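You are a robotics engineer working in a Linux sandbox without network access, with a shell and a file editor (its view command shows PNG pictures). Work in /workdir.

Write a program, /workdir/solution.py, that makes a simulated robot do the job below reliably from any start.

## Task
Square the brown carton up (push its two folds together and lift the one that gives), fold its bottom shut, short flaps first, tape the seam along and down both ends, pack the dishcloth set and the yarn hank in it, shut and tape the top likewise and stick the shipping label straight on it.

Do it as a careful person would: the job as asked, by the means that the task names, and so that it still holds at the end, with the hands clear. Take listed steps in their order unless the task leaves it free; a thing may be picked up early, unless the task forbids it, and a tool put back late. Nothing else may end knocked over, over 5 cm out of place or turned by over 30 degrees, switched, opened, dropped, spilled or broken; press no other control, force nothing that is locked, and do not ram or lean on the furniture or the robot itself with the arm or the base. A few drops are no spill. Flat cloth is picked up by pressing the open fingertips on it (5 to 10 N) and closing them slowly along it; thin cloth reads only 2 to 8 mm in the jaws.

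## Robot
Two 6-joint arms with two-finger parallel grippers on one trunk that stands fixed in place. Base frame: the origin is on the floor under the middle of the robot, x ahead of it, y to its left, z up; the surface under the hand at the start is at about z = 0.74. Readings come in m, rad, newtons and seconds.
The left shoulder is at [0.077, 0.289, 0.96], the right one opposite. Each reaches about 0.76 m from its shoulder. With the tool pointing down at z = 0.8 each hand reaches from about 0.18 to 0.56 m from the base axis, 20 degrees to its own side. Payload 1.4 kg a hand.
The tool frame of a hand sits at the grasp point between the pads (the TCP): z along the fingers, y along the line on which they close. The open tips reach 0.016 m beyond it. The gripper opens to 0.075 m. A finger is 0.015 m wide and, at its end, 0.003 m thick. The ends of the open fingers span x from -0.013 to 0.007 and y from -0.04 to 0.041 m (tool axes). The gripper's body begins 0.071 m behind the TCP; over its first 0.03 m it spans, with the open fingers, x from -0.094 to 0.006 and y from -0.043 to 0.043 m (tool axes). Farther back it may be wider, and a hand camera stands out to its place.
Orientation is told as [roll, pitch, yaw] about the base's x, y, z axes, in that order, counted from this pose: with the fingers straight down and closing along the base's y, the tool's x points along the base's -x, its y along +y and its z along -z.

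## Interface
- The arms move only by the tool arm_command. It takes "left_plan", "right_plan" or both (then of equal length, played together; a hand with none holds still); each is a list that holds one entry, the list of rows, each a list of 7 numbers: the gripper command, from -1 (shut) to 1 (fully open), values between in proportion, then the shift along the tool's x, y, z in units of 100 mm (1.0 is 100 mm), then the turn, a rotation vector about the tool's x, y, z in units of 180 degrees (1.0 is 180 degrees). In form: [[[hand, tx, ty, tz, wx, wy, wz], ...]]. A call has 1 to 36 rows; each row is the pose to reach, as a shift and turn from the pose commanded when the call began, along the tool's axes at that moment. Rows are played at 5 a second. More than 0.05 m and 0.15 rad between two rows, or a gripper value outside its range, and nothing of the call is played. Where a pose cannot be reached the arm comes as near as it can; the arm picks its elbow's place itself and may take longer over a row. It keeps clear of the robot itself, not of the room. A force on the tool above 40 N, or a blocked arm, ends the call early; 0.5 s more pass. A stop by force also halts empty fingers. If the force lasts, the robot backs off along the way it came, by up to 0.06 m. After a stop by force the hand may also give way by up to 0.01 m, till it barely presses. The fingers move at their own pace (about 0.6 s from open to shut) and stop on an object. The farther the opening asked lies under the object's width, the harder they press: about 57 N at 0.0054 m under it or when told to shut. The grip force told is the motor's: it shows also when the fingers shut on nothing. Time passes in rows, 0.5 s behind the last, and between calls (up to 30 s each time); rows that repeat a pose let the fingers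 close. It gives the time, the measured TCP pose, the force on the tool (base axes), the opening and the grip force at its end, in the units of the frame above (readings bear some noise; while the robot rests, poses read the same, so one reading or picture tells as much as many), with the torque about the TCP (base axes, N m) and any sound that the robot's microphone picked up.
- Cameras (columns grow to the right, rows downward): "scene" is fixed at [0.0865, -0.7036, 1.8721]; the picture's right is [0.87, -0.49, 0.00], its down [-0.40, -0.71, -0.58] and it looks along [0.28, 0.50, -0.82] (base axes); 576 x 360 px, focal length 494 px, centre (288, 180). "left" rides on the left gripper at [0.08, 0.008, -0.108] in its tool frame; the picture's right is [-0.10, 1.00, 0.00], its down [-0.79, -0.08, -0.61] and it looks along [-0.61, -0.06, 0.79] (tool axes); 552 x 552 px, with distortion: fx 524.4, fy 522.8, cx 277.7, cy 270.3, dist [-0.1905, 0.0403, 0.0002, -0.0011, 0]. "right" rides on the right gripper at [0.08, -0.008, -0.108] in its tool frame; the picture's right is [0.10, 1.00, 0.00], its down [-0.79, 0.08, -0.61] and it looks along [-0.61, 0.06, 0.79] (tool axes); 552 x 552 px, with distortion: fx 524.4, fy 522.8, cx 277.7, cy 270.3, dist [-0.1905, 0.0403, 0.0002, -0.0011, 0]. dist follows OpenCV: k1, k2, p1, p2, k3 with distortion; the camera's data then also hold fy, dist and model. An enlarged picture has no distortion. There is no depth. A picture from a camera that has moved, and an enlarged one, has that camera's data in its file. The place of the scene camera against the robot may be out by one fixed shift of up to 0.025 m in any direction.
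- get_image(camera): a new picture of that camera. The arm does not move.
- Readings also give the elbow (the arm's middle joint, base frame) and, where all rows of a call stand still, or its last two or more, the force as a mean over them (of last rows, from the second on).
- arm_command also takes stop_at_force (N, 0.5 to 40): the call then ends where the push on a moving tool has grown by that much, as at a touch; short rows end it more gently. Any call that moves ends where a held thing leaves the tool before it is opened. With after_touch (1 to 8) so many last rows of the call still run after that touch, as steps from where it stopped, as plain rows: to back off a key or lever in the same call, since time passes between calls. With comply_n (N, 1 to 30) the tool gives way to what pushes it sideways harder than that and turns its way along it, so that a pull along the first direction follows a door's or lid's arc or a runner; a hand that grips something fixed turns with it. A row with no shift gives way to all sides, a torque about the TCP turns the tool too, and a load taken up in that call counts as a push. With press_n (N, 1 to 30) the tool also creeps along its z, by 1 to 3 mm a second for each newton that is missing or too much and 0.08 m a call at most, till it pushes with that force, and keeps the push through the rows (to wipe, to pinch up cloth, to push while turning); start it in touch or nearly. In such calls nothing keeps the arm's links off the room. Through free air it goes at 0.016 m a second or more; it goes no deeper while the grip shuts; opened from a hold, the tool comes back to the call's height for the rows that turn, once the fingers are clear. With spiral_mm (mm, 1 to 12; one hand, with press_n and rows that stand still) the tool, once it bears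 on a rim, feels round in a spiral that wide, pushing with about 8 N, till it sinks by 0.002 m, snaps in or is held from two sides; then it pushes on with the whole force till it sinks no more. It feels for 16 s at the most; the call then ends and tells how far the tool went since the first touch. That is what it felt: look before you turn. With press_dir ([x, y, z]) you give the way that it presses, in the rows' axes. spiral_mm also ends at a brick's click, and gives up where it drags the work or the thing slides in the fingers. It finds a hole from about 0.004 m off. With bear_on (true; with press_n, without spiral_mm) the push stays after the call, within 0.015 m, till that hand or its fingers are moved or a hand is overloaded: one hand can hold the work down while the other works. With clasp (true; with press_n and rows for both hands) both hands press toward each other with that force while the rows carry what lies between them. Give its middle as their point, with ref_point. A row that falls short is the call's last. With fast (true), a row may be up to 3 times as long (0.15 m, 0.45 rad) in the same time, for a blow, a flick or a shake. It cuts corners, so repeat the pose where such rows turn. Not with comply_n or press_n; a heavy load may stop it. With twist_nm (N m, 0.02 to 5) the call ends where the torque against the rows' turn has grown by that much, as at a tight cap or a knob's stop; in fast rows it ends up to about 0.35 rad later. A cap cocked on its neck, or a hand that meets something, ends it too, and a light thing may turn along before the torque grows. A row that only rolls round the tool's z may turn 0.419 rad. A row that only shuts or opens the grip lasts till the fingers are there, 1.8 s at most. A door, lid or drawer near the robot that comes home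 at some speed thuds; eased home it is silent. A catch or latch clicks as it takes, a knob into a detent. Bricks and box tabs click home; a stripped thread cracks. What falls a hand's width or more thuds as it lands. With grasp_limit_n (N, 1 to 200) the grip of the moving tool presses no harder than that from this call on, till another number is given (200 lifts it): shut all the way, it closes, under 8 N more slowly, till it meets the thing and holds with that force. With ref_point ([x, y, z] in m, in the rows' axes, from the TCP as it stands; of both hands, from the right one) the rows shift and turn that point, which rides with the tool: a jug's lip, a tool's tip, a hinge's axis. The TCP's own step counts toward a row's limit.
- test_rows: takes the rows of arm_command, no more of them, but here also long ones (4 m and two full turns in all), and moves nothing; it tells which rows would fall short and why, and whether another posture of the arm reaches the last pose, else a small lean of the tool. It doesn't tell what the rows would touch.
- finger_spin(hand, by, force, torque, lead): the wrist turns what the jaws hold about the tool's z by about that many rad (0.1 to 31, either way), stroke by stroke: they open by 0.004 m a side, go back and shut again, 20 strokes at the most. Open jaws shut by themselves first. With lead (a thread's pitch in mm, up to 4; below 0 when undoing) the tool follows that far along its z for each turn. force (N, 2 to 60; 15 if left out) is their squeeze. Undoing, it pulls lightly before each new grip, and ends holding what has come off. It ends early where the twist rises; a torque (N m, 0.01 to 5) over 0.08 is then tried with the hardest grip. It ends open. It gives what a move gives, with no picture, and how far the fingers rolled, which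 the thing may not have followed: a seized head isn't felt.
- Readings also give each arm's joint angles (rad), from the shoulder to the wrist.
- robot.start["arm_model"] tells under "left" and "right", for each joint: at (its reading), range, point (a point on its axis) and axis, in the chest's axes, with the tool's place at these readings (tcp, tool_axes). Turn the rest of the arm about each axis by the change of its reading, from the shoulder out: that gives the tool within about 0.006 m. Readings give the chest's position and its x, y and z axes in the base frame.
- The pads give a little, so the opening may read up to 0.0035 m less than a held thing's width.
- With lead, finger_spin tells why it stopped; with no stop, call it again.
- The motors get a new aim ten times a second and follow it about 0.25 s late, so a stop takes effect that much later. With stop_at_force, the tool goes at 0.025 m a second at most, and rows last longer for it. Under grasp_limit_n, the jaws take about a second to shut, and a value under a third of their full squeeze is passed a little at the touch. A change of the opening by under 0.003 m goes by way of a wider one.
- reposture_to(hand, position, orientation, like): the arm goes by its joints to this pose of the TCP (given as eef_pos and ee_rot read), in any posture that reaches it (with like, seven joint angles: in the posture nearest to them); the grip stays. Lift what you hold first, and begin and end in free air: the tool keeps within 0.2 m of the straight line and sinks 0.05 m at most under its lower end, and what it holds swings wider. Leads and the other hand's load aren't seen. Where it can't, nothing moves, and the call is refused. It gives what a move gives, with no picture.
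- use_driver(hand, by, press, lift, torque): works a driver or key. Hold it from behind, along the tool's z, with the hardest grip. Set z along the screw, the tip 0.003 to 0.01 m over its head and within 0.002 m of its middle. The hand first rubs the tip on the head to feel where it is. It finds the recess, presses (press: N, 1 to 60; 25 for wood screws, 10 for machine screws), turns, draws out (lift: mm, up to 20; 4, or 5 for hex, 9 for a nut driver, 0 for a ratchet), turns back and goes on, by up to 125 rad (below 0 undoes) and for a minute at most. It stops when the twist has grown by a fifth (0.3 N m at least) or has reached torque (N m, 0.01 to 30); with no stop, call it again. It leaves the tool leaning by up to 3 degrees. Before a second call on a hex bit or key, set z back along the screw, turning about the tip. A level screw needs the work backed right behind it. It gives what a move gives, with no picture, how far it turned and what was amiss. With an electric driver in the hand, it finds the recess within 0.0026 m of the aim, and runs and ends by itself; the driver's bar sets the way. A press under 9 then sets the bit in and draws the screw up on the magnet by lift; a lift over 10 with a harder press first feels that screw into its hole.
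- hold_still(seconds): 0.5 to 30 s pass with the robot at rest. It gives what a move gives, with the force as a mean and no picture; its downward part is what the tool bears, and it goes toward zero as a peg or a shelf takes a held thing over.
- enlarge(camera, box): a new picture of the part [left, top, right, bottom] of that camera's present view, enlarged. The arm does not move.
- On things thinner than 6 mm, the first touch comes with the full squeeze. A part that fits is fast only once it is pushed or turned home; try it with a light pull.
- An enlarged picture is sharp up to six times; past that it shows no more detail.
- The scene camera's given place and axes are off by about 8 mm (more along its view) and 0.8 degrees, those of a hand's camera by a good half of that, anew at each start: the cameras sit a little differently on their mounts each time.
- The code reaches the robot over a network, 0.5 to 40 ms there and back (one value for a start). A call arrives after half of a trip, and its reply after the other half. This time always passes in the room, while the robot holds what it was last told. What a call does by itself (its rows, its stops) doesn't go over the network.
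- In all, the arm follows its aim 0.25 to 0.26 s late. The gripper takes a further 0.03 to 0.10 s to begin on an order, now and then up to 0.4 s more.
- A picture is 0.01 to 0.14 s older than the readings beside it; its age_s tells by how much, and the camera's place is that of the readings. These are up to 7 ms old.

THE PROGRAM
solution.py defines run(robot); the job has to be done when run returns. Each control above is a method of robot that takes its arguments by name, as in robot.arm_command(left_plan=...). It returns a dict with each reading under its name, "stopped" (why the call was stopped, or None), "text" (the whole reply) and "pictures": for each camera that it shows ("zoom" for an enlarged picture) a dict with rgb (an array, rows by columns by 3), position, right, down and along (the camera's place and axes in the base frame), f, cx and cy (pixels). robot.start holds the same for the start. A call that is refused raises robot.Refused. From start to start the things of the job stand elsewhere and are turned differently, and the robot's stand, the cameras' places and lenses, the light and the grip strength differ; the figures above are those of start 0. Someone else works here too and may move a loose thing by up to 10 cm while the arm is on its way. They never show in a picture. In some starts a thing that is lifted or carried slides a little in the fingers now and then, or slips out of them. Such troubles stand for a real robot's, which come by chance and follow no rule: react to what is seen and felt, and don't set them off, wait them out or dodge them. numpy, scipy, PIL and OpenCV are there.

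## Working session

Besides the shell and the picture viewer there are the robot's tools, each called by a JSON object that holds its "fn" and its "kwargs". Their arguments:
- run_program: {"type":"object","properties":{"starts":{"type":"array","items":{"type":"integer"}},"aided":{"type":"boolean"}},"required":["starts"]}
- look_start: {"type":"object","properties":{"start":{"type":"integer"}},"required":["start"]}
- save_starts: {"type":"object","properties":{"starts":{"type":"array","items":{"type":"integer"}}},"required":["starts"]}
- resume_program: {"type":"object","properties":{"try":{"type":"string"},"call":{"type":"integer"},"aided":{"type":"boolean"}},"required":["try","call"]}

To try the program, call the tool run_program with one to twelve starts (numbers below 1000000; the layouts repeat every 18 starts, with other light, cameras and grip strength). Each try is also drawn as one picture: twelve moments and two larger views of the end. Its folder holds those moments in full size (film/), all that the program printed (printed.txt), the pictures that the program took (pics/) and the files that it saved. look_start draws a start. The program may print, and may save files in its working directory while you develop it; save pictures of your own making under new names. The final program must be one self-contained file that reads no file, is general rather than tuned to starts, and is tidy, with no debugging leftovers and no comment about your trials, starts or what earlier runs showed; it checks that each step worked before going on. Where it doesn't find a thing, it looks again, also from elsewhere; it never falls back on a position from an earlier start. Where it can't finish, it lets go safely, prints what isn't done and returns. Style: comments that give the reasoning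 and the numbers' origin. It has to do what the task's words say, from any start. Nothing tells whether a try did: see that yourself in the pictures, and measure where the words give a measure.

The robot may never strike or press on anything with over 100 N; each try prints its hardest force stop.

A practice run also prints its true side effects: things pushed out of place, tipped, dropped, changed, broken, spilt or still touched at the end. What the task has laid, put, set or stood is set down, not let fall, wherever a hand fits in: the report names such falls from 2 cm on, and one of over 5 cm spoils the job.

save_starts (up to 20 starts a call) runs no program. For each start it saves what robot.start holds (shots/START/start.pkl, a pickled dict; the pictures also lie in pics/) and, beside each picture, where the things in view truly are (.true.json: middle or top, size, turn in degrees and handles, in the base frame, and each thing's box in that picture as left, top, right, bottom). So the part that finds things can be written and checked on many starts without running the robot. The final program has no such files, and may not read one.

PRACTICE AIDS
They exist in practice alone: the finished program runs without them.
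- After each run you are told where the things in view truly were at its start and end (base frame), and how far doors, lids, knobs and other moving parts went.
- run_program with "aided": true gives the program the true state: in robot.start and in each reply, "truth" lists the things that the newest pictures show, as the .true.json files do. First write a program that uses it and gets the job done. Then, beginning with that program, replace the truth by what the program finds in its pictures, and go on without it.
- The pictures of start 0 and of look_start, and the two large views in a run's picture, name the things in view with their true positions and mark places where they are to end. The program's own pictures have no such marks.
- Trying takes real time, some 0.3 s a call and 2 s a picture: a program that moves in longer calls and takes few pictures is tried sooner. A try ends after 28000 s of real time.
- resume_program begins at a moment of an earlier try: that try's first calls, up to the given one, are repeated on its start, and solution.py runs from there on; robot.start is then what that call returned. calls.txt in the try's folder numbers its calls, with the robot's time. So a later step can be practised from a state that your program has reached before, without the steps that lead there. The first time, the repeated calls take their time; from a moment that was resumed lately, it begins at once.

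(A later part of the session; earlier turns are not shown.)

```bash
cd /workdir && cat src/5_bench.py src/6_handling.py
```

```text
# ------------------------------------------------------ what is on the table

def same_marks(places, looks, other_places, other_looks):
    """Which marks of one picture show in another, and their places there."""
    if min(len(places), len(other_places)) > 20:
        pairs = np.array([(best.queryIdx, best.trainIdx) for best, second
                          in cv2.BFMatcher().knnMatch(looks, other_looks, 2)
                          if best.distance < 0.75 * second.distance])
        if len(pairs) > 20:
            marks, found = pairs[:, 0], other_places[pairs[:, 1]]
            agree = cv2.findHomography(places[marks, 1:], found[:, 1:], cv2.RANSAC,
                                       0.0015)[1].ravel() > 0
            if agree.sum() > 20:
                return marks[agree], found[agree]
    return (), ()


def calibration(sights, touches, mounts, home):
    """The joints' zeros, the arms' shifts and the cameras' nudges with which
    the rays meet best and the fingertips touch the flat carton at its height.
    A sight is a camera, its pose as believed, the numbers of the marks seen,
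    and the rays toward them in its axes; the first is the scene camera's.
    In their posture at the start (home), the hands are within 5 mm or so."""
    cameras, poses, marks, rays = zip(*sights)
    shot = np.repeat(np.arange(len(sights)), list(map(len, marks)))
    cameras, poses = np.array(cameras), np.array(poses)
    marks, rays = np.concatenate(marks), np.vstack(rays)
    shared = np.bincount(marks)[marks] > 3
    shot, rays = shot[shared], (rays / length(rays)[:, None])[shared, :, None]
    marks = np.unique(marks[shared], return_inverse=True)[1]
    by_mark = np.eye(marks.max() + 1)[marks].T
    joints = {hand: joints_of(hand, poses[cameras == hand] @ inverse(mounts[hand]))[0]
              for hand in SIDE}

    touches = {hand: joints_of(hand, touches[hand])[0] for hand in SIDE}

    def unpack(x):
        """The unknowns count in their usual sizes (m and rad). The last ones
        are what is left unexplained in the joints at each picture."""
        x = x.reshape(-1, 6)
        zero = x[:2] * (0.015, 0.015, 0.015, 0.04, 0.04, 0.02)
        shift = [at(*0.02 * three) for three in x[2].reshape(2, 3)]
        askew = [nudged(*six.reshape(2, 3) * [[size], [0.012]])
                 for six, size in zip(x[3:6], (0.004, 0.004, 0.02))]
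        return [dict(zip((*SIDE, "scene"), part)) for part in (zero, shift, askew)], 0.0015 * x[5:]

    def misses(x):
        (zero, shift, askew), jitter = unpack(x)
        true, gaps = poses @ askew["scene"], []
        for hand in SIDE:
            tools = tool_of(hand, joints[hand] + zero[hand] + jitter[cameras == hand])
            true[cameras == hand] = shift[hand] @ tools @ mounts[hand] @ askew[hand]
            touch, start = shift[hand] @ tool_of(hand, [touches[hand], home[hand]] + zero[hand])
            gaps += [apply(touch, TIP)[2] - TABLE - FLAT_HIGH,
                     *(start - tool_of(hand, home[hand]))[:3, 3] / 5]
        ways, origins = true[shot, :3, :3] @ rays, true[shot, :3, 3:]
        across = np.eye(3) - ways * ways.transpose(0, 2, 1)
        meetings = np.linalg.solve(np.tensordot(by_mark, across, 1),
                                   np.tensordot(by_mark, across @ origins, 1))
        toward = meetings[marks] - origins
        angles = across @ toward / (ways * toward).sum(1, keepdims=True)
        return np.r_[1000 * angles.ravel(), 1000 * np.array(gaps), x]  # mrad and mm

    start = np.zeros(6 * (5 + len(sights)))
    return unpack(least_squares(misses, start, max_nfev=5, x_scale=20).x)[0]


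class Bench:
    """Finds the things, and keeps the arms' list of obstacles up to date."""

    def __init__(self, robot, arms):
        self.robot, self.arms = robot, arms
        given = {camera: given_pose(picture)
                 for camera, picture in robot.start["pictures"].items()}
        self.mounts = {hand: inverse(arms.reading(hand)) @ given[hand] for hand in SIDE}
        self.mounts["scene"] = given["scene"]
        self.askew = dict.fromkeys(self.mounts, at())  # cameras on their mounts
        self.scene = View(robot.start["pictures"]["scene"], given["scene"], None)
        self.tint = dict.fromkeys(self.mounts, self.scene.tint)
        self.place = {}
        self.bare = self.near_edge = None
        self._wall_in(-0.6, 0.56)

    def _wall_in(self, right, left):
        """Beyond the table that has been seen there may be a wall."""
        self.arms.room["walls"] = [Block(at(), (-1, left, 0), (2, 2, 2)),
                                   Block(at(), (-1, -2, 0), (2, right, 2))]

    def note(self, name, frame):
        self.place[name] = frame
        self.arms.room[name] = [Block(frame, *box) for box in THINGS[name].blocks]

    # ---- pictures

    def _view(self, camera, picture):
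        carrier, mounted = given_pose(picture), self.mounts[camera]
        if camera in SIDE:
            tool = self.arms.corrected(camera, carrier @ inverse(mounted))
            pose = tool @ mounted @ self.askew[camera]
        else:
            pose = mounted @ self.askew[camera] @ inverse(mounted) @ carrier
        view = View(picture, pose, self.tint[camera])
        self.tint[camera] = view.tint
        return view

    def look(self, camera):
        picture = self.robot.get_image(camera=camera)["pictures"][camera]
        return self._view(camera, picture)

    def zoom(self, point, span, past=SIDE):
        """The scene camera's picture of a span round a point, with the arms
        that it looks past marked as hiding what is behind them."""
        rows, columns = self.scene.size
        full = np.array([columns, rows]) / 2
        half = full * min(span * self.scene.scale(point) / rows, 1)
        middle = np.clip(self.scene.pixels(point), half, 2 * full - half)
        box = np.r_[middle - half, middle + half].astype(int).tolist()
        picture = self.robot.enlarge(camera="scene", box=box)["pictures"]["zoom"]
        view = self._view("scene", picture)
        for hand in past:
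            view.hide(self.arms.bulk(hand))
        return view

    def hidden(self, balls, points):
        """The share of some points that balls hide from the scene camera."""
        rays = points - self.scene.origin
        rays /= length(rays)[:, None]
        centres = balls[:, :3] - self.scene.origin
        beside = length(centres)[:, None] ** 2 - (centres @ rays.T) ** 2
        return (beside < (balls[:, 3:] + 0.015) ** 2).any(0).mean()

    def stand_back(self, points, hands=SIDE):
        """Draw in those arms that hide any of these points."""
        arms = self.arms
        for hand in hands:
            now = arms.joints(hand)

            def cost(joints):
                tight = arms.gaps(hand, joints).min() < AIR / 2
                return (self.hidden(arms.bulk(hand, joints), points) + tight
                        + 0.005 * length(joints - now))

            drawn_in = [np.array([swing, *bent, np.pi / 2, now[5]])
                        for swing in np.arange(-1.2, 0.7, 0.3)
                        for bent in ((0.0, 1.5, 1.3), (-0.45, 1.8, 1.4))]
            best = min([now] + drawn_in, key=cost)
            if best is not now:
                arms.travel(hand, tool_of(hand, best))

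    def peer(self, hand, point):
        """A hand's picture of a point, as nearly from above as it can get."""
        def pose(lean, spin, distance):
            tool = tool_at(*point, heading=bearing(hand, point), lean=lean,
                           spin=spin)
            # The camera is at (0.08, 0, -0.108) and looks along (-0.61, 0, 0.79).
            return tool @ at(0.61 * distance - 0.08, 0, 0.108 - 0.79 * distance)
        options = product((0, 15, 30, 45), (0, 45, -45), (0.3, 0.35, 0.4))
        best = self.arms.choose(hand, options, pose, WIDE,
                                cost=lambda lean, spin, far: abs(spin) / 400 - far)
        self.arms.travel(hand, pose(*best), WIDE)
        return self.look(hand)

    # ---- finding

    def locate(self, name, hands=SIDE):
        """Find a thing anywhere on the table: with the scene camera if it
        shows there, else with the camera of the hand on its side."""
        side = SIDE[THINGS[name].hand]
        middle = np.array([0.45, 0.0 if name == FLAT else 0.3 * side, TABLE])
        self.stand_back(middle + corners(np.r_[-0.3:0.3:7j], np.r_[-0.3:0.3:7j], (0,)),
                        hands)
        frame = self.zoom(middle, 0.8).find(name, middle, 0.4)
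        if frame is not None and name != FLAT:
            frame = self.zoom(frame[:3, 3], 0.35).find(name, frame[:3, 3], 0.1)
        spots = list(middle + corners((-0.1, 0.1), side * np.r_[0, 0.15, -0.2], (0,)))
        while frame is None and spots:
            spot = spots.pop(0)
            frame = self.peer(THINGS[name].hand, spot).find(name, spot, 0.2)
        if frame is None:
            raise Setback(f"the {name} was not found")
        self.note(name, frame)

    @property
    def carton(self):
        return self.place[FLAT]

    def note_carton(self, frame, shape):
        points = np.vstack(shape)
        self.place[FLAT] = frame
        self.arms.room[FLAT] = [Block(frame, points.min(0), points.max(0))]

    def carton_view(self, hands=SIDE):
        """The scene camera's picture of the carton, past arms drawn in."""
        block = self.arms.room[FLAT][0]
        points = apply(block.frame, corners(*np.linspace(block.low, block.high, 4).T))
        self.stand_back(points, hands)
        return self.zoom(points.mean(0), 0.5)

    def fit_carton(self, view, shape_of, angles=()):
        """How well a shape can be laid on the carton's picture, with the frame
        and the shape's angles that do it."""
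        board, fits = view.colour("board"), []
        # The later guesses are for a carton that has been moved.
        for x, y in ((0, 0), (0.07, 0), (-0.07, 0), (0, 0.07), (0, -0.07)):
            frame, bent = view.fit(self.carton @ at(x, y), shape_of, board, angles)
            fits.append((view.overlap(frame, shape_of(*bent), board), frame, bent))
            if fits[-1][0] > 0.9:
                break
        best = max(fits, key=lambda fit: fit[0]); dbg('carton', xy(best[1]), best[2], 'iou %.3f' % best[0], true()); snap('carton', view, (best[1], shape_of(*best[2])))  # dev
        return max(fits, key=lambda fit: fit[0])

    def see_carton(self, shape_of, angles=(), hands=SIDE):
        """Measure where the carton is; returns its shape's angles."""
        overlap, frame, bent = self.fit_carton(self.carton_view(hands), shape_of, angles)
        if overlap < 0.85:
            raise Setback("the carton does not look as it should")
        self.note_carton(frame, shape_of(*bent))
        return bent

    def survey(self):
        """Find everything roughly, calibrate, and find everything exactly."""
        self.arms.room["not yet seen"] = [Block(at(), (-1, -2, 0), (2, 2, TABLE + LABEL_HIGH))]
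        self.locate(FLAT)
        self._map_table()
        self._calibrate()
        for name in THINGS:
            self.locate(name)
        self._map_table()
        del self.arms.room["not yet seen"]

    # ---- calibration

    def _viewpoints(self, hand, point, count=10):
        """Postures, as unlike as can be, in which a hand's camera faces a point."""
        arms = self.arms
        joints = arms.chance.uniform(ROAM_LOW, ROAM_HIGH, (60000, 6))
        cameras = tool_of(hand, joints) @ self.mounts[hand]
        rays = point - cameras[:, :3, 3]
        far = length(rays)
        joints = joints[((rays * cameras[:, :3, 2]).sum(1) > 0.96 * far) & (far < 0.55)
                        & (rays[:, 0] > 0.7 * far) & (cameras[:, 2, 3] < TABLE + 0.35)]
        joints = joints[arms.gaps(hand, joints, WIDE).min(1) > 0.045]
        chosen = [arms.joints(hand)]
        for _ in range(count):
            unlike = length((joints[:, None] - chosen) / joints.std(0)).min(1)
            chosen.append(joints[unlike.argmax()])
        return tool_of(hand, np.array(sorted(chosen[1:], key=lambda q: q[5])))

    def _touch(self, hand):
        """A hand's pose with its fingertips on the flat carton's upper wall."""
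        def poses(y, lean):
            point = apply(self.carton, (0, y, FLAT_HIGH))
            pose = tips_at(*point, heading=bearing(hand, point), lean=lean)
            return [pose, at(z=0.1) @ pose, at(z=-0.04) @ pose]

        arms, options = self.arms, product((-0.08, -0.14, -0.2), range(5, 50, 5))
        pose = poses(*arms.choose(hand, options, poses, 0, (FLAT, "table", "not yet seen"),
                                  lambda y, lean: lean / 100))[0]
        arms.travel(hand, at(z=0.1) @ pose, 0)
        arms.move({hand: at(z=0.025) @ pose})
        if not arms.lower(hand, 0.07):
            raise Setback("the fingers did not meet the flat carton")
        touch = arms.pose(hand)
        arms.move({hand: at(z=0.1) @ pose})
        return touch

    def _calibrate(self):
        """Each joint reads up to 4 degrees wrong and each camera sits askew,
        which adds up to 0.03 m at the fingers. So all cameras look at the
        leaflet's print, and those errors are chosen so that the rays toward
        each printed mark meet."""
        arms, sheet = self.arms, self.arms.room["leaflet"][0].frame
        middle = apply(sheet, (0, 0, 0.14))
        self.stand_back(apply(sheet, corners((0,), np.r_[-0.2:0.2:5j], np.r_[0:0.3:4j])))
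        quarters = apply(sheet, corners((0,), (-0.1, 0.1), (0.07, 0.21)))
        places, looks = map(np.vstack, zip(*[self.zoom(quarter, 0.22).marks(sheet)
                                             for quarter in quarters]))
        sights = [("scene", self.scene.pose, np.arange(len(places)), places)]
        touches = {}
        for hand in SIDE:
            parked = arms.aim[hand]
            for pose in self._viewpoints(hand, middle):
                arms.travel(hand, pose, WIDE)
                arms.move({hand: pose})  # lets the arm come to rest
                view = self.look(hand)
                sights.append((hand, view.pose, *same_marks(places, looks, *view.marks(sheet))))
            touches[hand] = self._touch(hand)
            arms.travel(hand, parked, WIDE)
        pickle.dump((sights, sheet, self.mounts, touches, arms.home), open('cal.pkl', 'wb')); dbg('marks', [len(s[2]) for s in sights])  # dev
        sights = [(camera, pose, marks, apply(inverse(pose) @ sheet, places))
                  for camera, pose, marks, places in sights if len(marks)]
        if any(sum(sight[0] == hand for sight in sights) < 6 for hand in SIDE):
            raise Setback("the hands' cameras did not see the leaflet")
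        zero, shift, askew = calibration(
            sights, touches, {hand: self.mounts[hand] @ self.askew[hand] for hand in SIDE},
            arms.home)
        for hand in SIDE:
            arms.adjust(hand, zero[hand], shift[hand])
        self.askew = {camera: self.askew[camera] @ askew[camera] for camera in askew}
        dbg('cal', *[(1000 * z).round() for z in zero.values()], *[(1000 * a[:3, 3]).round() for a in (*shift.values(), *askew.values())])  # dev

    # ---- the table

    def _map_table(self):
        """Find the bare table, its edges, and the leaflet that leans back
        from behind the carton."""
        self.stand_back(corners(np.r_[0.15:0.75:7j], np.r_[-0.5:0.6:12j], (TABLE,)))
        view = self.scene = self.look("scene")
        table = view.colour("table")
        for name, frame in self.place.items():
            boxes = [corners(*zip(np.subtract(low, 0.012), np.add(high, 0.012)))
                     for low, high in THINGS[name].blocks]
            table = np.maximum(table, view.outline(frame, boxes))
        xs, ys = np.arange(0.1, 1.0, 0.01), np.arange(-0.9, 0.9, 0.01)
        grid = corners(xs, ys, (TABLE,)).reshape(len(xs), len(ys), 3)
        bare = np.uint8(view.sample(table, grid) > 0.5)
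        for way in (cv2.MORPH_CLOSE, cv2.MORPH_OPEN):
            bare = cv2.morphologyEx(bare, way, disc(2))
        self.bare = grid[bare > 0]
        self.near_edge = np.percentile(xs[bare.argmax(0)][bare.any(0)], 30)
        self._wall_in(min(self.bare[:, 1].min(), -0.72), max(self.bare[:, 1].max(), 0.56))
        x, y, _ = apply(self.place[FLAT], (0, -BROAD / 2, 0))
        behind = abs(ys - y) < 0.13
        foot = xs[((bare == 0) & (xs > x)[:, None]).argmax(0)][behind]
        slope = np.clip(np.median(foot[10:] - foot[:-10]) / 0.1, -0.4, 0.4)
        x = np.median(foot - slope * (ys[behind] - y))
        leaflet = on_table(x, y, -np.degrees(np.arctan(slope))) @ ry(29)
        self.arms.room["leaflet"] = [Block(leaflet, (0, -0.26, 0), (0.2, 0.26, 0.31))]
        dbg('edge', self.near_edge, 'leaflet', xy(leaflet), 'walls', self.bare[:, 1].min(), self.bare[:, 1].max())  # dev


# ----------------------------------------------------- taking and setting down

@dataclass
class Grasp:
    """The ways to take a thing."""
    holds: list  # (cost, the tool's pose in the thing's frame)
    hover: float  # from this much higher the fingers clear it and can see it
    opening: float
    width: tuple  # what the jaws may read when they have it
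    force: float
    back: float = 0.0  # the fingers come down this far before it, along its x


def item_hold(flip=0, tilt=0, roll=0, height=0.03):
    return rz(flip) @ at(z=height) @ rx(roll) @ ry(tilt) @ DOWN


def raised(pose, height):
    return at(z=height) @ pose


class Handling:
    """Picks things up and puts them down."""

    def __init__(self, arms, bench):
        self.arms, self.bench = arms, bench

    def _approach(self, name, grasp, hold):
        """The poses from the hover to the hold."""
        frame = self.bench.place[name]
        return [frame @ at(x, 0, z) @ hold
                for x, z in ((-grasp.back, grasp.hover), (-grasp.back, 0), (0, 0))]

    def _best_hold(self, name, grasp):
        return self.arms.choose(
            THINGS[name].hand, grasp.holds, lambda _, hold: self._approach(name, grasp, hold),
            grasp.opening, (name, "table"), lambda cost, _: cost)[1]

    def within_reach(self, name, grasp):
        poses = self._approach(name, grasp, self._best_hold(name, grasp))
        return self.arms.solve(THINGS[name].hand, poses)[1].min() > 0.04

    def line_up(self, name, grasp):
        """Hover over a thing till the hand's camera sees it where the hand
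        expects it, since it may have been moved meanwhile. Returns the hold."""
        arms, bench, thing = self.arms, self.bench, THINGS[name]
        for _ in range(6):
            frame, hold = bench.place[name], self._best_hold(name, grasp)
            arms.travel(thing.hand, self._approach(name, grasp, hold)[0], grasp.opening)
            seen = bench.look(thing.hand).find(name, frame[:3, 3], 0.12)
            if seen is None:
                bench.locate(name, [thing.hand])
                continue
            turn = wrap(yaw_of(seen) - yaw_of(frame), thing.symmetry)
            bench.note(name, on_table(*seen[:2, 3], yaw_of(frame) + turn))
            if apart(seen, frame) < 0.02 and abs(turn) < 8:
                return hold
        raise Setback(f"the hand did not get over the {name}")

    def take(self, name, grasp):
        """Shut the fingers on a thing; returns the hold."""
        arms, hand = self.arms, THINGS[name].hand
        for _ in range(3):
            hold = self.line_up(name, grasp)
            way = self._approach(name, grasp, hold)
            arms.move({hand: way}, speed=0.07, dwell=0.2)
            if apart(arms.pose(hand), way[-1]) < 0.012:
                arms.shut(hand, grasp.force)
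                dbg('take', name, arms.opening(hand), (arms.pose(hand) - way[-1])[:3, 3], xy(self.bench.place[name]), true(name))  # dev
                if grasp.width[0] < arms.opening(hand) < grasp.width[1]:
                    del arms.room[name]
                    return hold
                arms.move(jaws={hand: grasp.opening}, dwell=0.4)
            arms.move({hand: way[::-1]})
        raise Setback(f"the fingers did not get hold of the {name}")

    def take_item(self, name, grasp):
        hold = self.take(name, grasp)
        balls = [(x, 0, 0.026, 0.032) for x in (-0.075, -0.035, 0.035, 0.075)]
        self.arms.load[LEFT] = Load(place_balls(inverse(hold), balls), 1.0)
        self.arms.move({LEFT: raised(self.arms.aim[LEFT], grasp.hover)})
        return hold

    def release(self, hand, opening):
        self.arms.load[hand] = Load()
        self.arms.move(push={hand: 0.0}, jaws={hand: opening}, dwell=0.6)

    def shift_item(self, name, needed):
        """Set an item down on the nearest bare place that is out of some
        blocks and where an upright hand can take it again."""
        arms, bench = self.arms, self.bench
        hold = self.take_item(name, ANY_GRASP)
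        old, bare = bench.place[name], cKDTree(bench.bare)
        plan = corners(np.r_[-0.1:0.1:5j], (-0.035, 0.035), (0,))
        blocks = needed + [b for other in (*THINGS, "leaflet", "walls")
                           for b in arms.room.get(other, ())]

        def crowding(frame):
            points = apply(frame, plan)
            air = min(block.distance(points).min() for block in blocks)
            off_table = max(bare.query(points)[0].max() - 0.008, 0)
            return 40 * (max(0.03 - air, 0) + off_table) + apart(frame, old)

        def poses(frame):
            return [raised(frame @ h, z) for h in (hold, item_hold(flip))
                    for z in (0, ANY_GRASP.hover)]

        flip = 0 if hold[0, 0] < 0 else 180
        frames = [on_table(x, y, yaw + flip) for x, y, yaw in product(
            np.arange(0.22, 0.56, 0.03), np.arange(0.1, 0.65, 0.03), range(-90, 91, 30))]
        frames = [f for f in frames if arms.solve(LEFT, poses(f))[1].min() > 0.1]
        options = [(f,) for f in sorted(frames or [old], key=crowding)[:60]]
        frame, = arms.choose(LEFT, options, poses, WIDE, ("table",), crowding)
        dbg('shift', name, xy(old), xy(frame), crowding(frame))  # dev
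        arms.travel(LEFT, raised(frame @ hold, ANY_GRASP.hover))
        arms.move({LEFT: frame @ hold}, push={LEFT: (0, 0, -2)}, speed=0.06)
        self.release(LEFT, WIDE)
        arms.move({LEFT: raised(frame @ hold, ANY_GRASP.hover)})
        bench.note(name, frame)

    def pack(self, name, side):
        """Lay an item along the near (-1) or the far (1) wall of the carton.
        The hand is too broad to stand upright there, so it leans to the middle."""
        arms, bench = self.arms, self.bench
        hold = self.take_item(name, UPRIGHT_GRASP)

        def inside(share, z):
            """High up, the wrist only gets there if the fingers point outward."""
            pose = bench.carton @ tool_at(0.034 * side * share, 0, hold[2, 3] + z,
                                          lean=14 * side * share, spin=-90)
            pivot = at(*pose[:3, 3]) @ rz(bearing(LEFT, pose[:3, 3]))
            tilted = pivot @ ry(-np.arange(0, 26, 2)) @ inverse(pivot) @ pose
            return tilted[np.minimum(arms.solve(LEFT, tilted)[1], 0.06).argmax()]

        way = [inside(0, TOP_UP + FLAP + 0.035), inside(0, 0.15), inside(0.2, 0.115),
               inside(1, 0.06), inside(1, 0.012)]
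        arms.travel(LEFT, way[0])
        arms.move({LEFT: way}, speed=0.06)
        arms.move(push={LEFT: (0, 0, -2)}, dwell=0.2)
        dbg('pack', arms.tips(LEFT, bench.carton), arms.opening(LEFT), true(name), true())  # dev
        self.release(LEFT, min(arms.opening(LEFT) + 0.012, WIDE))
        arms.move({LEFT: way[::-1]}, speed=0.08)


FULL_GRIP = 200
ITEM_GRIP = 12  # the full grip would crush the dishcloth box
# The items are 0.052 and 0.055 m wide; the pads take up to 0.0035 m off that.
# A hand that is to go into the carton holds them upright and high.
UPRIGHT_GRASP = Grasp([(0, item_hold(flip, height=0.034)) for flip in (0, 180)],
                      0.06, WIDE, (0.03, 0.062), ITEM_GRIP)
ANY_GRASP = Grasp([(abs(tilt) / 100 + abs(roll) / 50, item_hold(flip, tilt, roll))
                   for flip, tilt, roll in product(
                       (0, 180), (0, -15, -30), (0, -12, 12, -24, 24, -36, 36))],
                  0.065, WIDE, (0.03, 0.066), ITEM_GRIP)
```

```bash
cd /workdir && cat src/7_carton.py src/8_tape.py
```

```text
# ------------------------------------------------- shaping and moving the carton

def along(frame, x=0.0, y=0.0, z=0.0):
    """A force given in a frame's axes."""
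    return frame[:3, :3] @ (x, y, z)


def each(value_of):
    return {hand: value_of(hand) for hand in SIDE}


class Carton:
    """Squares the carton up, turns it, and folds its flaps."""

    def __init__(self, arms, bench):
        self.arms, self.bench = arms, bench

    # ---- while it is flat

    def slide(self, goal):
        """Slide the flat carton toward a frame under both hands' fingertips,
        whose pads hold better on it than it does on the table."""
        arms, middle = self.arms, at(y=-BROAD / 2)
        start = self.bench.carton @ middle
        turn = wrap(yaw_of(goal) - yaw_of(start))
        share = 1 / np.ceil(abs(turn) / 60 + 1e-6)  # more would cross the arms
        end = blend(start, goal @ middle, share)

        def places(hand):
            spot = apply(rz(-yaw_of(start) - share * turn / 2), (0, 0.1 * SIDE[hand], 0.012))
            return np.array([apply(blend(start, end, s), spot) for s in np.linspace(0, 1, 6)])

        def poses(hand, lean):
            heading = bearing(hand, places(hand)[3])
            return [tips_at(*place, heading=heading, lean=lean) for place in places(hand)]

        def drag(hand):
            """Pressed with 3 N, the carton takes 2 N a hand to slide."""
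            ways = np.gradient(places(hand), axis=0)
            return 2 * ways / (length(ways)[:, None] + 0.0005) + (0, 0, -3)

        paths = {}
        for hand in SIDE:
            lean, = arms.choose(hand, product(range(0, 41, 5)), partial(poses, hand),
                                0, (FLAT, "table", "arm"), lambda lean: abs(lean - 15) / 100)
            paths[hand] = poses(hand, lean)
            arms.travel(hand, raised(paths[hand][0], 0.05), 0)
        arms.move(each(lambda hand: paths[hand][0]), each(lambda hand: (0, 0, -3)), speed=0.06)
        arms.move(paths, each(drag), speed=0.05, dwell=0.4)
        arms.move(push=each(lambda hand: 0.0))
        arms.move(each(lambda hand: raised(paths[hand][-1], 0.07)))
        self.bench.note(FLAT, end @ inverse(middle))

    @staticmethod
    def at_left_fold(frame, heading, roll, back=0.0, height=0.002):
        """The shut left fingers, laid so far over that only their very end
        meets the fold. It then bears on the lower layer, as it must: pushed
        on the upper one, the carton is only pressed flatter."""
        return frame @ tips_at(0, LONG / 2 + 0.002 + back, height, heading=heading, roll=-roll)

    @staticmethod
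    def at_right_fold(frame, lean, angle, back=0.0, rise=0.0):
        """The shut right fingers, upright beside the fold that gives."""
        _, y, z = apply(at(y=-LONG / 2) @ rx(-angle), (0, -BROAD, 0))
        return frame @ tips_at(0, y - 0.004 - back, max(z - 0.005, 0.002) + rise, lean=lean)

    @staticmethod
    def astride_right_fold(frame, lean, angle, back=0.0, rise=0.0):
        """The right fingers, 0.05 m open, one on either side of that fold."""
        _, y, z = apply(at(y=-LONG / 2) @ rx(-angle), (0, -BROAD, 0))
        return (frame @ tips_at(0, y - 0.005 - back, z - 0.018 + rise, lean=lean, roll=30)
                @ at(y=0.025))

    def _stop_left_fold(self, frame):
        """Bring the left fingers over the left fold; returns their poses."""
        def poses(*option):
            return [self.at_left_fold(frame, *option, back) for back in (0, 0.025)]
        option = self.arms.choose(LEFT, product((0, 15, -15), (50,)), poses, 0,
                                  (FLAT, "table", "arm"), lambda heading, _: abs(heading) / 100)
        left = partial(self.at_left_fold, frame, *option)
        self.arms.travel(LEFT, left(0.025, 0.06), 0)
        return left

    def push_folds_together(self):
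        """Squeeze the flat carton between its folds and lift the right one."""
        arms, frame = self.arms, self.bench.carton
        left = self._stop_left_fold(frame)
        lean, = arms.choose(
            RIGHT, product(range(0, 41, 5)),
            lambda lean: [self.at_right_fold(frame, lean, a, 0.02) for a in (0, 30, 75)],
            0, (FLAT, "table"), lambda lean: lean / 100)
        right = partial(self.at_right_fold, frame, lean)
        arms.travel(RIGHT, right(0, 0.02, 0.06), 0)
        arms.move({LEFT: left(0.015), RIGHT: right(0, 0.012)},
                  each(lambda hand: (0, 0, -1.5)), speed=0.05)
        dbg('table', arms.tips(LEFT, frame), arms.tips(RIGHT, frame))  # dev

        def squeeze(angle, force, speed=0.04, dwell=0.0):
            diagonal = apply(rx(-angle), (0, BROAD, 0)) + (0, LONG, 0)
            _, y, z = force * diagonal / length(diagonal)
            arms.move({LEFT: left(), RIGHT: right(angle)},
                      {LEFT: along(frame, 0, -y, -1.5), RIGHT: along(frame, 0, y, z)},
                      speed=speed, dwell=dwell)
            dbg('sq', angle, force, arms.tips(LEFT, frame), arms.tips(RIGHT, frame), arms.reply['left_force'][1], arms.reply['right_force'][1], true().split('wall')[1][:4])  # dev

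        arms.move({LEFT: left(), RIGHT: right(0)}, speed=0.025)
        self.bench.zoom(frame[:3, 3], .5)  # dev
        squeeze(2, 6)
        squeeze(8, 14, 0.02)
        # The creases give at 18 to 28 N. Lifted first, the fold keeps the push
        # that is stored in the arms from flinging it open.
        squeeze(22, 19)
        squeeze(22, 28, dwell=0.6)
        # The creases' torque stays about the same while the lever grows.
        for angle, force in ((30, 14), (40, 9), (55, 6), (75, 4)):
            squeeze(angle, force)
        squeeze(75, 3, dwell=3)
        arms.move({LEFT: left(), RIGHT: [right(a) for a in (60, 45, 30)]}, speed=0.06)
        arms.move({LEFT: [left(0.02, 0.005), left(0.03, 0.06)],
                   RIGHT: [right(30, 0.025), right(30, 0.03, 0.08)]}, speed=0.08)
        self.bench.note_carton(frame, tube(45))

    def fold_over(self, angle):
        """Board springs back by about a third, so the end walls are pushed as
        far past square as they go (135 degrees), and held till they have set."""
        arms, frame = self.arms, self.bench.carton
        left = self._stop_left_fold(frame)
        lean, = arms.choose(
            RIGHT, product(range(0, 41, 5)),
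            lambda lean: [self.astride_right_fold(frame, lean, a, rise=0.02)
                          for a in (angle, 90, 120, 145)],
            0.05, (FLAT, "table", "arm"), lambda lean: lean / 50)
        right = partial(self.astride_right_fold, frame, lean)
        arms.travel(RIGHT, right(angle, 0.015, 0.06), 0.05)
        arms.move({LEFT: [left(0.025), left()],
                   RIGHT: [right(angle, 0.015, 0.01), right(angle, 0.005)]}, speed=0.05)
        arms.move({RIGHT: [right(a) for a in np.linspace(angle, 92, 5)]},
                  {LEFT: along(frame, 0, -3, -1), RIGHT: along(frame, 0, 3, -1)}, speed=0.05)
        arms.move({RIGHT: [right(100), right(110)]}, {RIGHT: along(frame, 0, 3, -6)}, speed=0.05)
        self.bench.zoom(frame[:3, 3], .5); dbg('110', true())  # dev
        # From here the push goes down into the table, and the left hand is in
        # the wall's way.
        arms.move({LEFT: [left(0.03, 0.01), left(0.11, 0.06)]})
        arms.move({RIGHT: [right(a) for a in (120, 130, 140)]}, {RIGHT: (0, 0, -5)},
                  speed=0.05, dwell=7)
        dbg('140', true())  # dev
        arms.move({RIGHT: [right(a, 0, 0.005) for a in np.linspace(130, 86, 5)]}, speed=0.06)
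        arms.move({RIGHT: [right(86, 0.012, 0.02), right(86, 0.03, 0.06)]}, speed=0.08)
        self.bench.note_carton(frame, tube(88))

    # ---- once it is square

    def carry(self, goal, height, new_height=None):
        """Clamp the carton between its end walls, at a height, and set it down
        at a frame. With a new height, which the clamped points are to end at,
        it also goes a quarter turn head over heels, away from the robot."""
        arms, start = self.arms, self.bench.carton
        tumble = 0 if new_height is None else 90
        lift = 0.02 if tumble else 0.01
        shares = np.linspace(0, 1, 10)

        def clamp(hand, slant, lean, camera, share, back=0.0, rise=0.0):
            angle = np.radians(share * tumble)
            # This keeps the edge that it rolls over at the table's level.
            z = height * np.cos(angle) + (new_height or 0) * np.sin(angle)
            middle = blend(start, goal, share) @ at(z=z + rise) @ ry(share * tumble)
            return middle @ from_end(hand, 0, END + back, 0, slant, lean, camera)

        def samples(hand, *option):
            return [clamp(hand, *option, *stage) for stage in (
                (0, 0.025), (0, 0, lift), (0.5, 0, lift), (1, 0, lift), (1, 0.025))]

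        hold, (block,) = {}, arms.room.pop(FLAT)
        for hand in SIDE:
            options = [option for option in product(
                range(15, 66, 5), np.arange(-30, 61, 6) + tumble / 2, (1, -1))
                if block.gap(place_balls(clamp(hand, *option, 0), PALM_BALLS)) > 0.015]
            hold[hand] = partial(clamp, hand, *arms.choose(
                hand, options, partial(samples, hand), 0.06, ("arm",),
                lambda slant, lean, _: abs(slant - 50) / 200 + abs(lean - tumble / 2) / 400))
        arms.room[FLAT] = [block]
        for hand in SIDE:
            arms.travel(hand, hold[hand](0, 0.025, 0.005), 0.06)

        def stage(*stage):
            return each(lambda hand: hold[hand](*stage))

        def squeeze(shares):
            return each(lambda hand: [along(blend(start, goal, s), y=-7 * SIDE[hand])
                                      for s in shares])

        arms.move(stage(0, 0.012), speed=0.06)
        arms.move(stage(0), squeeze([0]), speed=0.025, dwell=0.2)
        span = length(arms.tips(LEFT) - arms.tips(RIGHT))
        dbg('clamp', span, arms.tips(LEFT, start), arms.tips(RIGHT, start))  # dev
        if abs(span - 2 * END) > 0.025:
            arms.move(stage(0, 0.035), speed=0.05)
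            raise Setback("the hands did not meet the carton's end walls")
        arms.move(each(lambda hand: [hold[hand](s, 0, lift) for s in shares]),
                  squeeze(shares), speed=0.06)
        arms.move(stage(1, 0, -0.003), squeeze([1]), speed=0.025)
        arms.move(each(lambda hand: [hold[hand](1, 0, -0.003), hold[hand](1, 0.025, 0.005)]),
                  speed=0.05)



    # ---- its flaps

    def fold_short_flaps(self, height, farthest):
        """Push both short flaps in at once, so that the pushes cancel, and as
        far past shut as there is room, so that they spring back less."""
        arms, frame = self.arms, self.bench.carton

        def on_flap(hand, angle, rise=0.0):
            _, inward, up = apply(rx(-angle), (0, 0, 0.055))
            return frame @ from_end(hand, 0, END - inward, height - 0.0025 + up + rise,
                                    45, camera=-1)

        def arc(angles, rises=(0.0,) * 8):
            return each(lambda hand: list(map(partial(on_flap, hand), angles, rises)))

        for hand in SIDE:
            arms.travel(hand, on_flap(hand, -30), 0.06)
        arms.move(arc(np.linspace(-10, farthest, 8)), speed=0.04, dwell=3)
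        dbg('short', true())  # dev
        arms.move(arc((100, 70, 40, 0), (0, 0, 0, 0.04)), speed=0.08)

    def fold_long_flaps(self, height):
        """A long flap's crease is too stiff for the light carton to stand still
        under a push. So the right hand pinches the far flap and turns it about
        its hinge, and then holds the carton by it against the left hand's push
        on the near flap."""
        arms, top = self.arms, self.bench.carton @ at(z=height)
        near_hinge, opening = top @ at(-HINGE - 0.002, 0, 0.002), 0.055

        def across(rise):
            """The back of the left fingers lies level, on both short flaps."""
            return top @ at(-0.008, 0.06, rise) @ rz(-15) @ from_end(LEFT, 0, -0.12, 0, 42, 5)

        def pinch(angle, back=0.0):
            return (top @ at(HINGE - 0.001) @ ry(-angle)
                    @ from_end(RIGHT, 0.001, 0.08 + back, 0.048, 57))

        def behind(angle, rise=0.0):
            """One left finger is outside the near flap, the other one over it."""
            x, _, z = apply(ry(angle), (0, 0, 0.058 - 0.01 * angle / 90))
            lean = np.interp(angle, (0, 65), (15, 0))
            return (near_hinge @ at(x, 0, z + rise) @ rz(-14)  # spares the wrist
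                    @ from_end(LEFT, 0, 0, 0, 18, lean) @ at(y=-opening / 2))

        arms.travel(RIGHT, pinch(4, 0.06), 0.05)
        arms.travel(LEFT, across(0.1), 0)
        # A short flap that stands up by more than 7 degrees jams the long ones.
        arms.move({LEFT: across(0.03), RIGHT: pinch(4, 0.05)}, speed=0.08)
        arms.move({LEFT: across(-0.006), RIGHT: pinch(4)}, {LEFT: (0, 0, -4.5)},
                  speed=0.05, dwell=0.2)
        arms.shut(RIGHT, FULL_GRIP)
        self.bench.zoom(top[:3, 3], .35); self.bench.look(LEFT); dbg('pinch', arms.reply['left_force'], arms.opening(RIGHT), arms.tips(LEFT, top), true())  # dev
        if not 0.001 < arms.opening(RIGHT) < 0.01:
            raise Setback("the fingers missed the far flap")
        arms.move({RIGHT: [pinch(18), pinch(33)]}, {RIGHT: (0, 0, -3)}, speed=0.04)
        arms.move({LEFT: [across(0.04), across(0.095)], RIGHT: [pinch(42), pinch(72)]},
                  {RIGHT: (0, 0, -4)}, speed=0.06)
        arms.move({LEFT: behind(-12, 0.04)}, jaws={LEFT: opening})
        arms.move({LEFT: behind(-12)}, speed=0.06)
        # The crease gives suddenly, so the push grows only while the flap stalls.
        angle, force = 0, 5
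        for _ in range(14):
            push = along(top @ ry(angle), force)
            arms.move({LEFT: behind(angle + 12), RIGHT: pinch(72)},
                      {LEFT: push, RIGHT: (*-push[:2], -3)}, speed=0.04)
            x, _, z = apply(inverse(near_hinge) @ arms.pose(LEFT), TIP + (0, opening / 2, 0))
            gain = np.degrees(np.arctan2(x, z)) - angle
            dbg('near', round(angle + gain), force, np.hypot(x, z), true())  # dev
            angle, force = angle + gain, min(force + 2 * (gain < 6) - 1.5 * (gain > 16), 16)
            if angle > 68:
                break
        else:
            raise Setback("the near flap did not fold")
        arms.move(push={RIGHT: 0.0}, jaws={RIGHT: 0.012}, dwell=0.4)
        arms.move({RIGHT: pinch(72, 0.06)}, speed=0.06)
        arms.move({LEFT: behind(90)}, {LEFT: (0, 0, -12)}, speed=0.04, dwell=6)
        self.bench.zoom(top[:3, 3], .4); dbg('shut', arms.tips(LEFT, top), true())  # dev
        arms.move({LEFT: behind(90, 0.025)}, jaws={LEFT: WIDE}, speed=0.04)
        arms.move({LEFT: behind(90, 0.075)})


# --------------------------------------------------------------- tape and label

def gun_hold(tilt, skew=0):
    """Next to the roll, where the gun's weight has the least lever. A wrist
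    that cannot turn far enough takes it askew; the jaws then set it straight."""
    return tool_at(0.036, 0, 0.021, spin=180 + skew) @ ry(tilt)


GUN_TILT = 13  # keeps the wrist above the robot's beam at the last wall
GUN_HOLD = gun_hold(GUN_TILT)
GUN_GRASP = Grasp([(abs(skew) / 30, gun_hold(GUN_TILT, skew)) for skew in (0, -7, -14, -21)],
                  0.07, 0.055, (0.017, 0.027), FULL_GRIP)
GUN_LOAD = Load(
    place_balls(inverse(GUN_HOLD), [
        (-0.048, 0, 0.029, 0.017), (-0.015, 0, 0.029, 0.017), (*ROLL, ROLL_RADIUS),
        (0.2, -0.02, 0.029, 0.03), (*ROLLER[:2], 0.012, 0.014), (*ROLLER[:2], 0.046, 0.014)]),
    4.5, *apply(inverse(GUN_HOLD), [(0.096, 0.015, 0.025), ROLLER]))
TAPING_YAW = 57  # with the seam along the robot's y, the arms would cross
DOWN_THE_END = 0.062  # the leaflet shows the tape half way down the end walls
ON_WALL = END + ROLLER_RADIUS


class Taping:
    """Runs the gun from the right end wall over the seam to the left one,
    while the left hand holds first the flaps and then the carton."""

    def __init__(self, arms, bench, handling):
        self.arms, self.bench, self.handling = arms, bench, handling
        self.rest = None  # the hand's pose with the gun in its place

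    def take_gun(self):
        arms = self.arms
        self.handling.take(GUN, GUN_GRASP)
        self.rest, arms.load[RIGHT] = arms.aim[RIGHT], GUN_LOAD
        arms.move({RIGHT: raised(self.rest, GUN_GRASP.hover)}, speed=0.06)

    def put_gun_back(self):
        arms = self.arms
        arms.travel(RIGHT, raised(self.rest, GUN_GRASP.hover))
        arms.move({RIGHT: self.rest}, {RIGHT: (0, 0, -2)}, speed=0.05)
        self.handling.release(RIGHT, GUN_GRASP.opening)
        arms.move({RIGHT: raised(self.rest, GUN_GRASP.hover)})
        self.bench.note(GUN, self.rest @ inverse(GUN_HOLD))

    @staticmethod
    def rolling(top, y, z, tilt=0):
        """The hand's pose with the roller at a place and the gun hanging above
        it, its handle tilted ahead."""
        return top @ at(0, y, z) @ rx(-tilt) @ rz(180) @ ry(90) @ inverse(at(*ROLLER)) @ GUN_HOLD

    @staticmethod
    def on_seam(top, rise=0.0):
        return top @ from_end(LEFT, 0, 0.07, rise, 38, camera=-1)

    @staticmethod
    def beside_seam(top, rise=0.0):
        return top @ from_end(LEFT, 0.056, 0.02, rise, 20, -25, camera=-1)

    def hold_shut(self, top):
        """Press both long flaps down. The fingers close as the points under
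        them near each other, and end just outside the tape's width."""
        arms = self.arms
        arms.travel(LEFT, self.on_seam(top, 0.08), WIDE)
        for rise, force, opening in ((0.035, 2, WIDE), (0.015, 12, 0.064), (0, 16, 0.054)):
            arms.move({LEFT: self.on_seam(top, rise)}, {LEFT: (0, 0, -force)},
                      {LEFT: opening}, speed=0.04)
            dbg('hold', arms.tips(LEFT, top), true())  # dev
        if abs(arms.tips(LEFT, top)[2]) > 0.01:
            raise Setback("the flaps did not lie flat")

    def lay(self, top):
        arms, radius = self.arms, ROLLER_RADIUS

        def roll(*stops, dwell=0.0):
            """Each stop is y, z, the tilt, and the push along y and z."""
            arms.move({RIGHT: [self.rolling(top, *stop[:3]) for stop in stops]},
                      {RIGHT: [along(top, 0, *stop[3:]) for stop in stops]},
                      speed=0.035, dwell=dwell)
            self.bench.zoom(top[:3, 3], .4); dbg('roll', stops[-1], apply(inverse(top) @ arms.pose(RIGHT), GUN_LOAD.contact), top[:3, :3].T @ arms.reply['right_force'])  # dev

        arms.travel(RIGHT, self.rolling(top, -ON_WALL - 0.03, -DOWN_THE_END))
        roll((-ON_WALL, -DOWN_THE_END, 0, 0, 0), (-ON_WALL, -DOWN_THE_END, 0, 5, 0), dwell=0.6)
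        # The push is stored in the soft arm, so it has to be gone before an edge.
        roll((-ON_WALL, -0.012, 0, 5, 0), (-ON_WALL, -0.004, 0, 0, 0),
             (-ON_WALL, radius + 0.006, 0, 0, 0), (-END + 0.012, radius + 0.006, 0, 0, 0))
        roll((-END + 0.012, radius, 0, 0, -8), (-0.04, radius, 0, 0, -8))
        arms.move(push={LEFT: 0.0})
        arms.move({LEFT: [self.on_seam(top, 0.03), self.beside_seam(top, 0.03)]}, jaws={LEFT: 0})
        arms.move({LEFT: self.beside_seam(top)}, {LEFT: (0, 0, -14)}, speed=0.05)
        roll((0.02, radius, 15, 0, -8), (END - 0.035, radius, 52, 0, -8))
        roll((END - 0.008, radius, 52, 0, -5), (END, radius, 52, 0, -2),
             (ON_WALL, 0, 52, 0, 0), (ON_WALL, -0.024, 52, 0, 0))
        roll((ON_WALL, -0.024, 52, -5, 0), (ON_WALL, -DOWN_THE_END, 52, -5, -1))
        # Tilted back to 40 degrees or less, the gun sets its blade on the tape.
        roll((ON_WALL + 0.004, -DOWN_THE_END, 30, -4, 0))
        roll((ON_WALL + 0.004, -DOWN_THE_END, 35, 0, 0), (ON_WALL + 0.025, -0.05, 40, 0, 0),
             (ON_WALL + 0.025, 0.03, 48, 0, 0))
        arms.move(push={LEFT: 0.0})
        arms.move({LEFT: self.beside_seam(top, 0.06)})


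def label_hold(lean):
    """One finger over and one under the edge that stands out of the feeder."""
    return tool_at(-LABEL_LONG + 0.001, 0, 0.002, lean=lean, spin=90)


LABEL_GRASP = Grasp([(0, at(z=LABEL_HIGH) @ label_hold(62))], 0.06, 0.03, (-1, 0.004),
                    FULL_GRIP, back=0.035)


class Labelling:
    def __init__(self, arms, bench, handling):
        self.arms, self.bench, self.handling = arms, bench, handling

    def stick(self, top):
        """As the leaflet shows it: lengthwise, on one half of the top."""
        arms, place = self.arms, top @ at(-0.026) @ rz(90)

        def pressing(x, rise=0.0):
            return top @ from_end(LEFT, -0.026, x, rise, 25, camera=-1)

        self.handling.take(LABEL, LABEL_GRASP)
        self.bench.note(LABEL, self.bench.place[LABEL])  # the feeder stays
        arms.move({RIGHT: self.bench.place[LABEL] @ at(-0.02, 0, LABEL_HIGH + 0.07) @ label_hold(62)},
                  speed=0.05)
        arms.load[RIGHT] = Load(place_balls(inverse(label_hold(62)),
                                            [(0.02, 0, -0.02, 0.05)]))
        arms.travel(RIGHT, raised(place @ label_hold(58), 0.09))
        arms.travel(LEFT, pressing(0.06, 0.09), 0.04)
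        arms.move({RIGHT: raised(place @ label_hold(58), 0.018)}, speed=0.03)
        arms.move({LEFT: [pressing(0.03, 0.03), pressing(0.03)]},
                  {LEFT: [(0, 0, 0), (0, 0, -6)]}, speed=0.05, dwell=0.6)
        self.handling.release(RIGHT, 0.015)
        arms.move({RIGHT: [place @ at(x, 0, z) @ label_hold(58)
                           for x, z in ((-0.045, 0.033), (-0.09, 0.05))]}, speed=0.04)
        for x in (0.0, -0.04, 0.04):
            arms.move({LEFT: [arms.aim[LEFT], raised(arms.aim[LEFT], 0.025), pressing(x, 0.025)]})
            arms.move({LEFT: pressing(x)}, {LEFT: (0, 0, -8)}, speed=0.05, dwell=0.6)
        arms.move({LEFT: [arms.aim[LEFT], raised(arms.aim[LEFT], 0.06)]})
```

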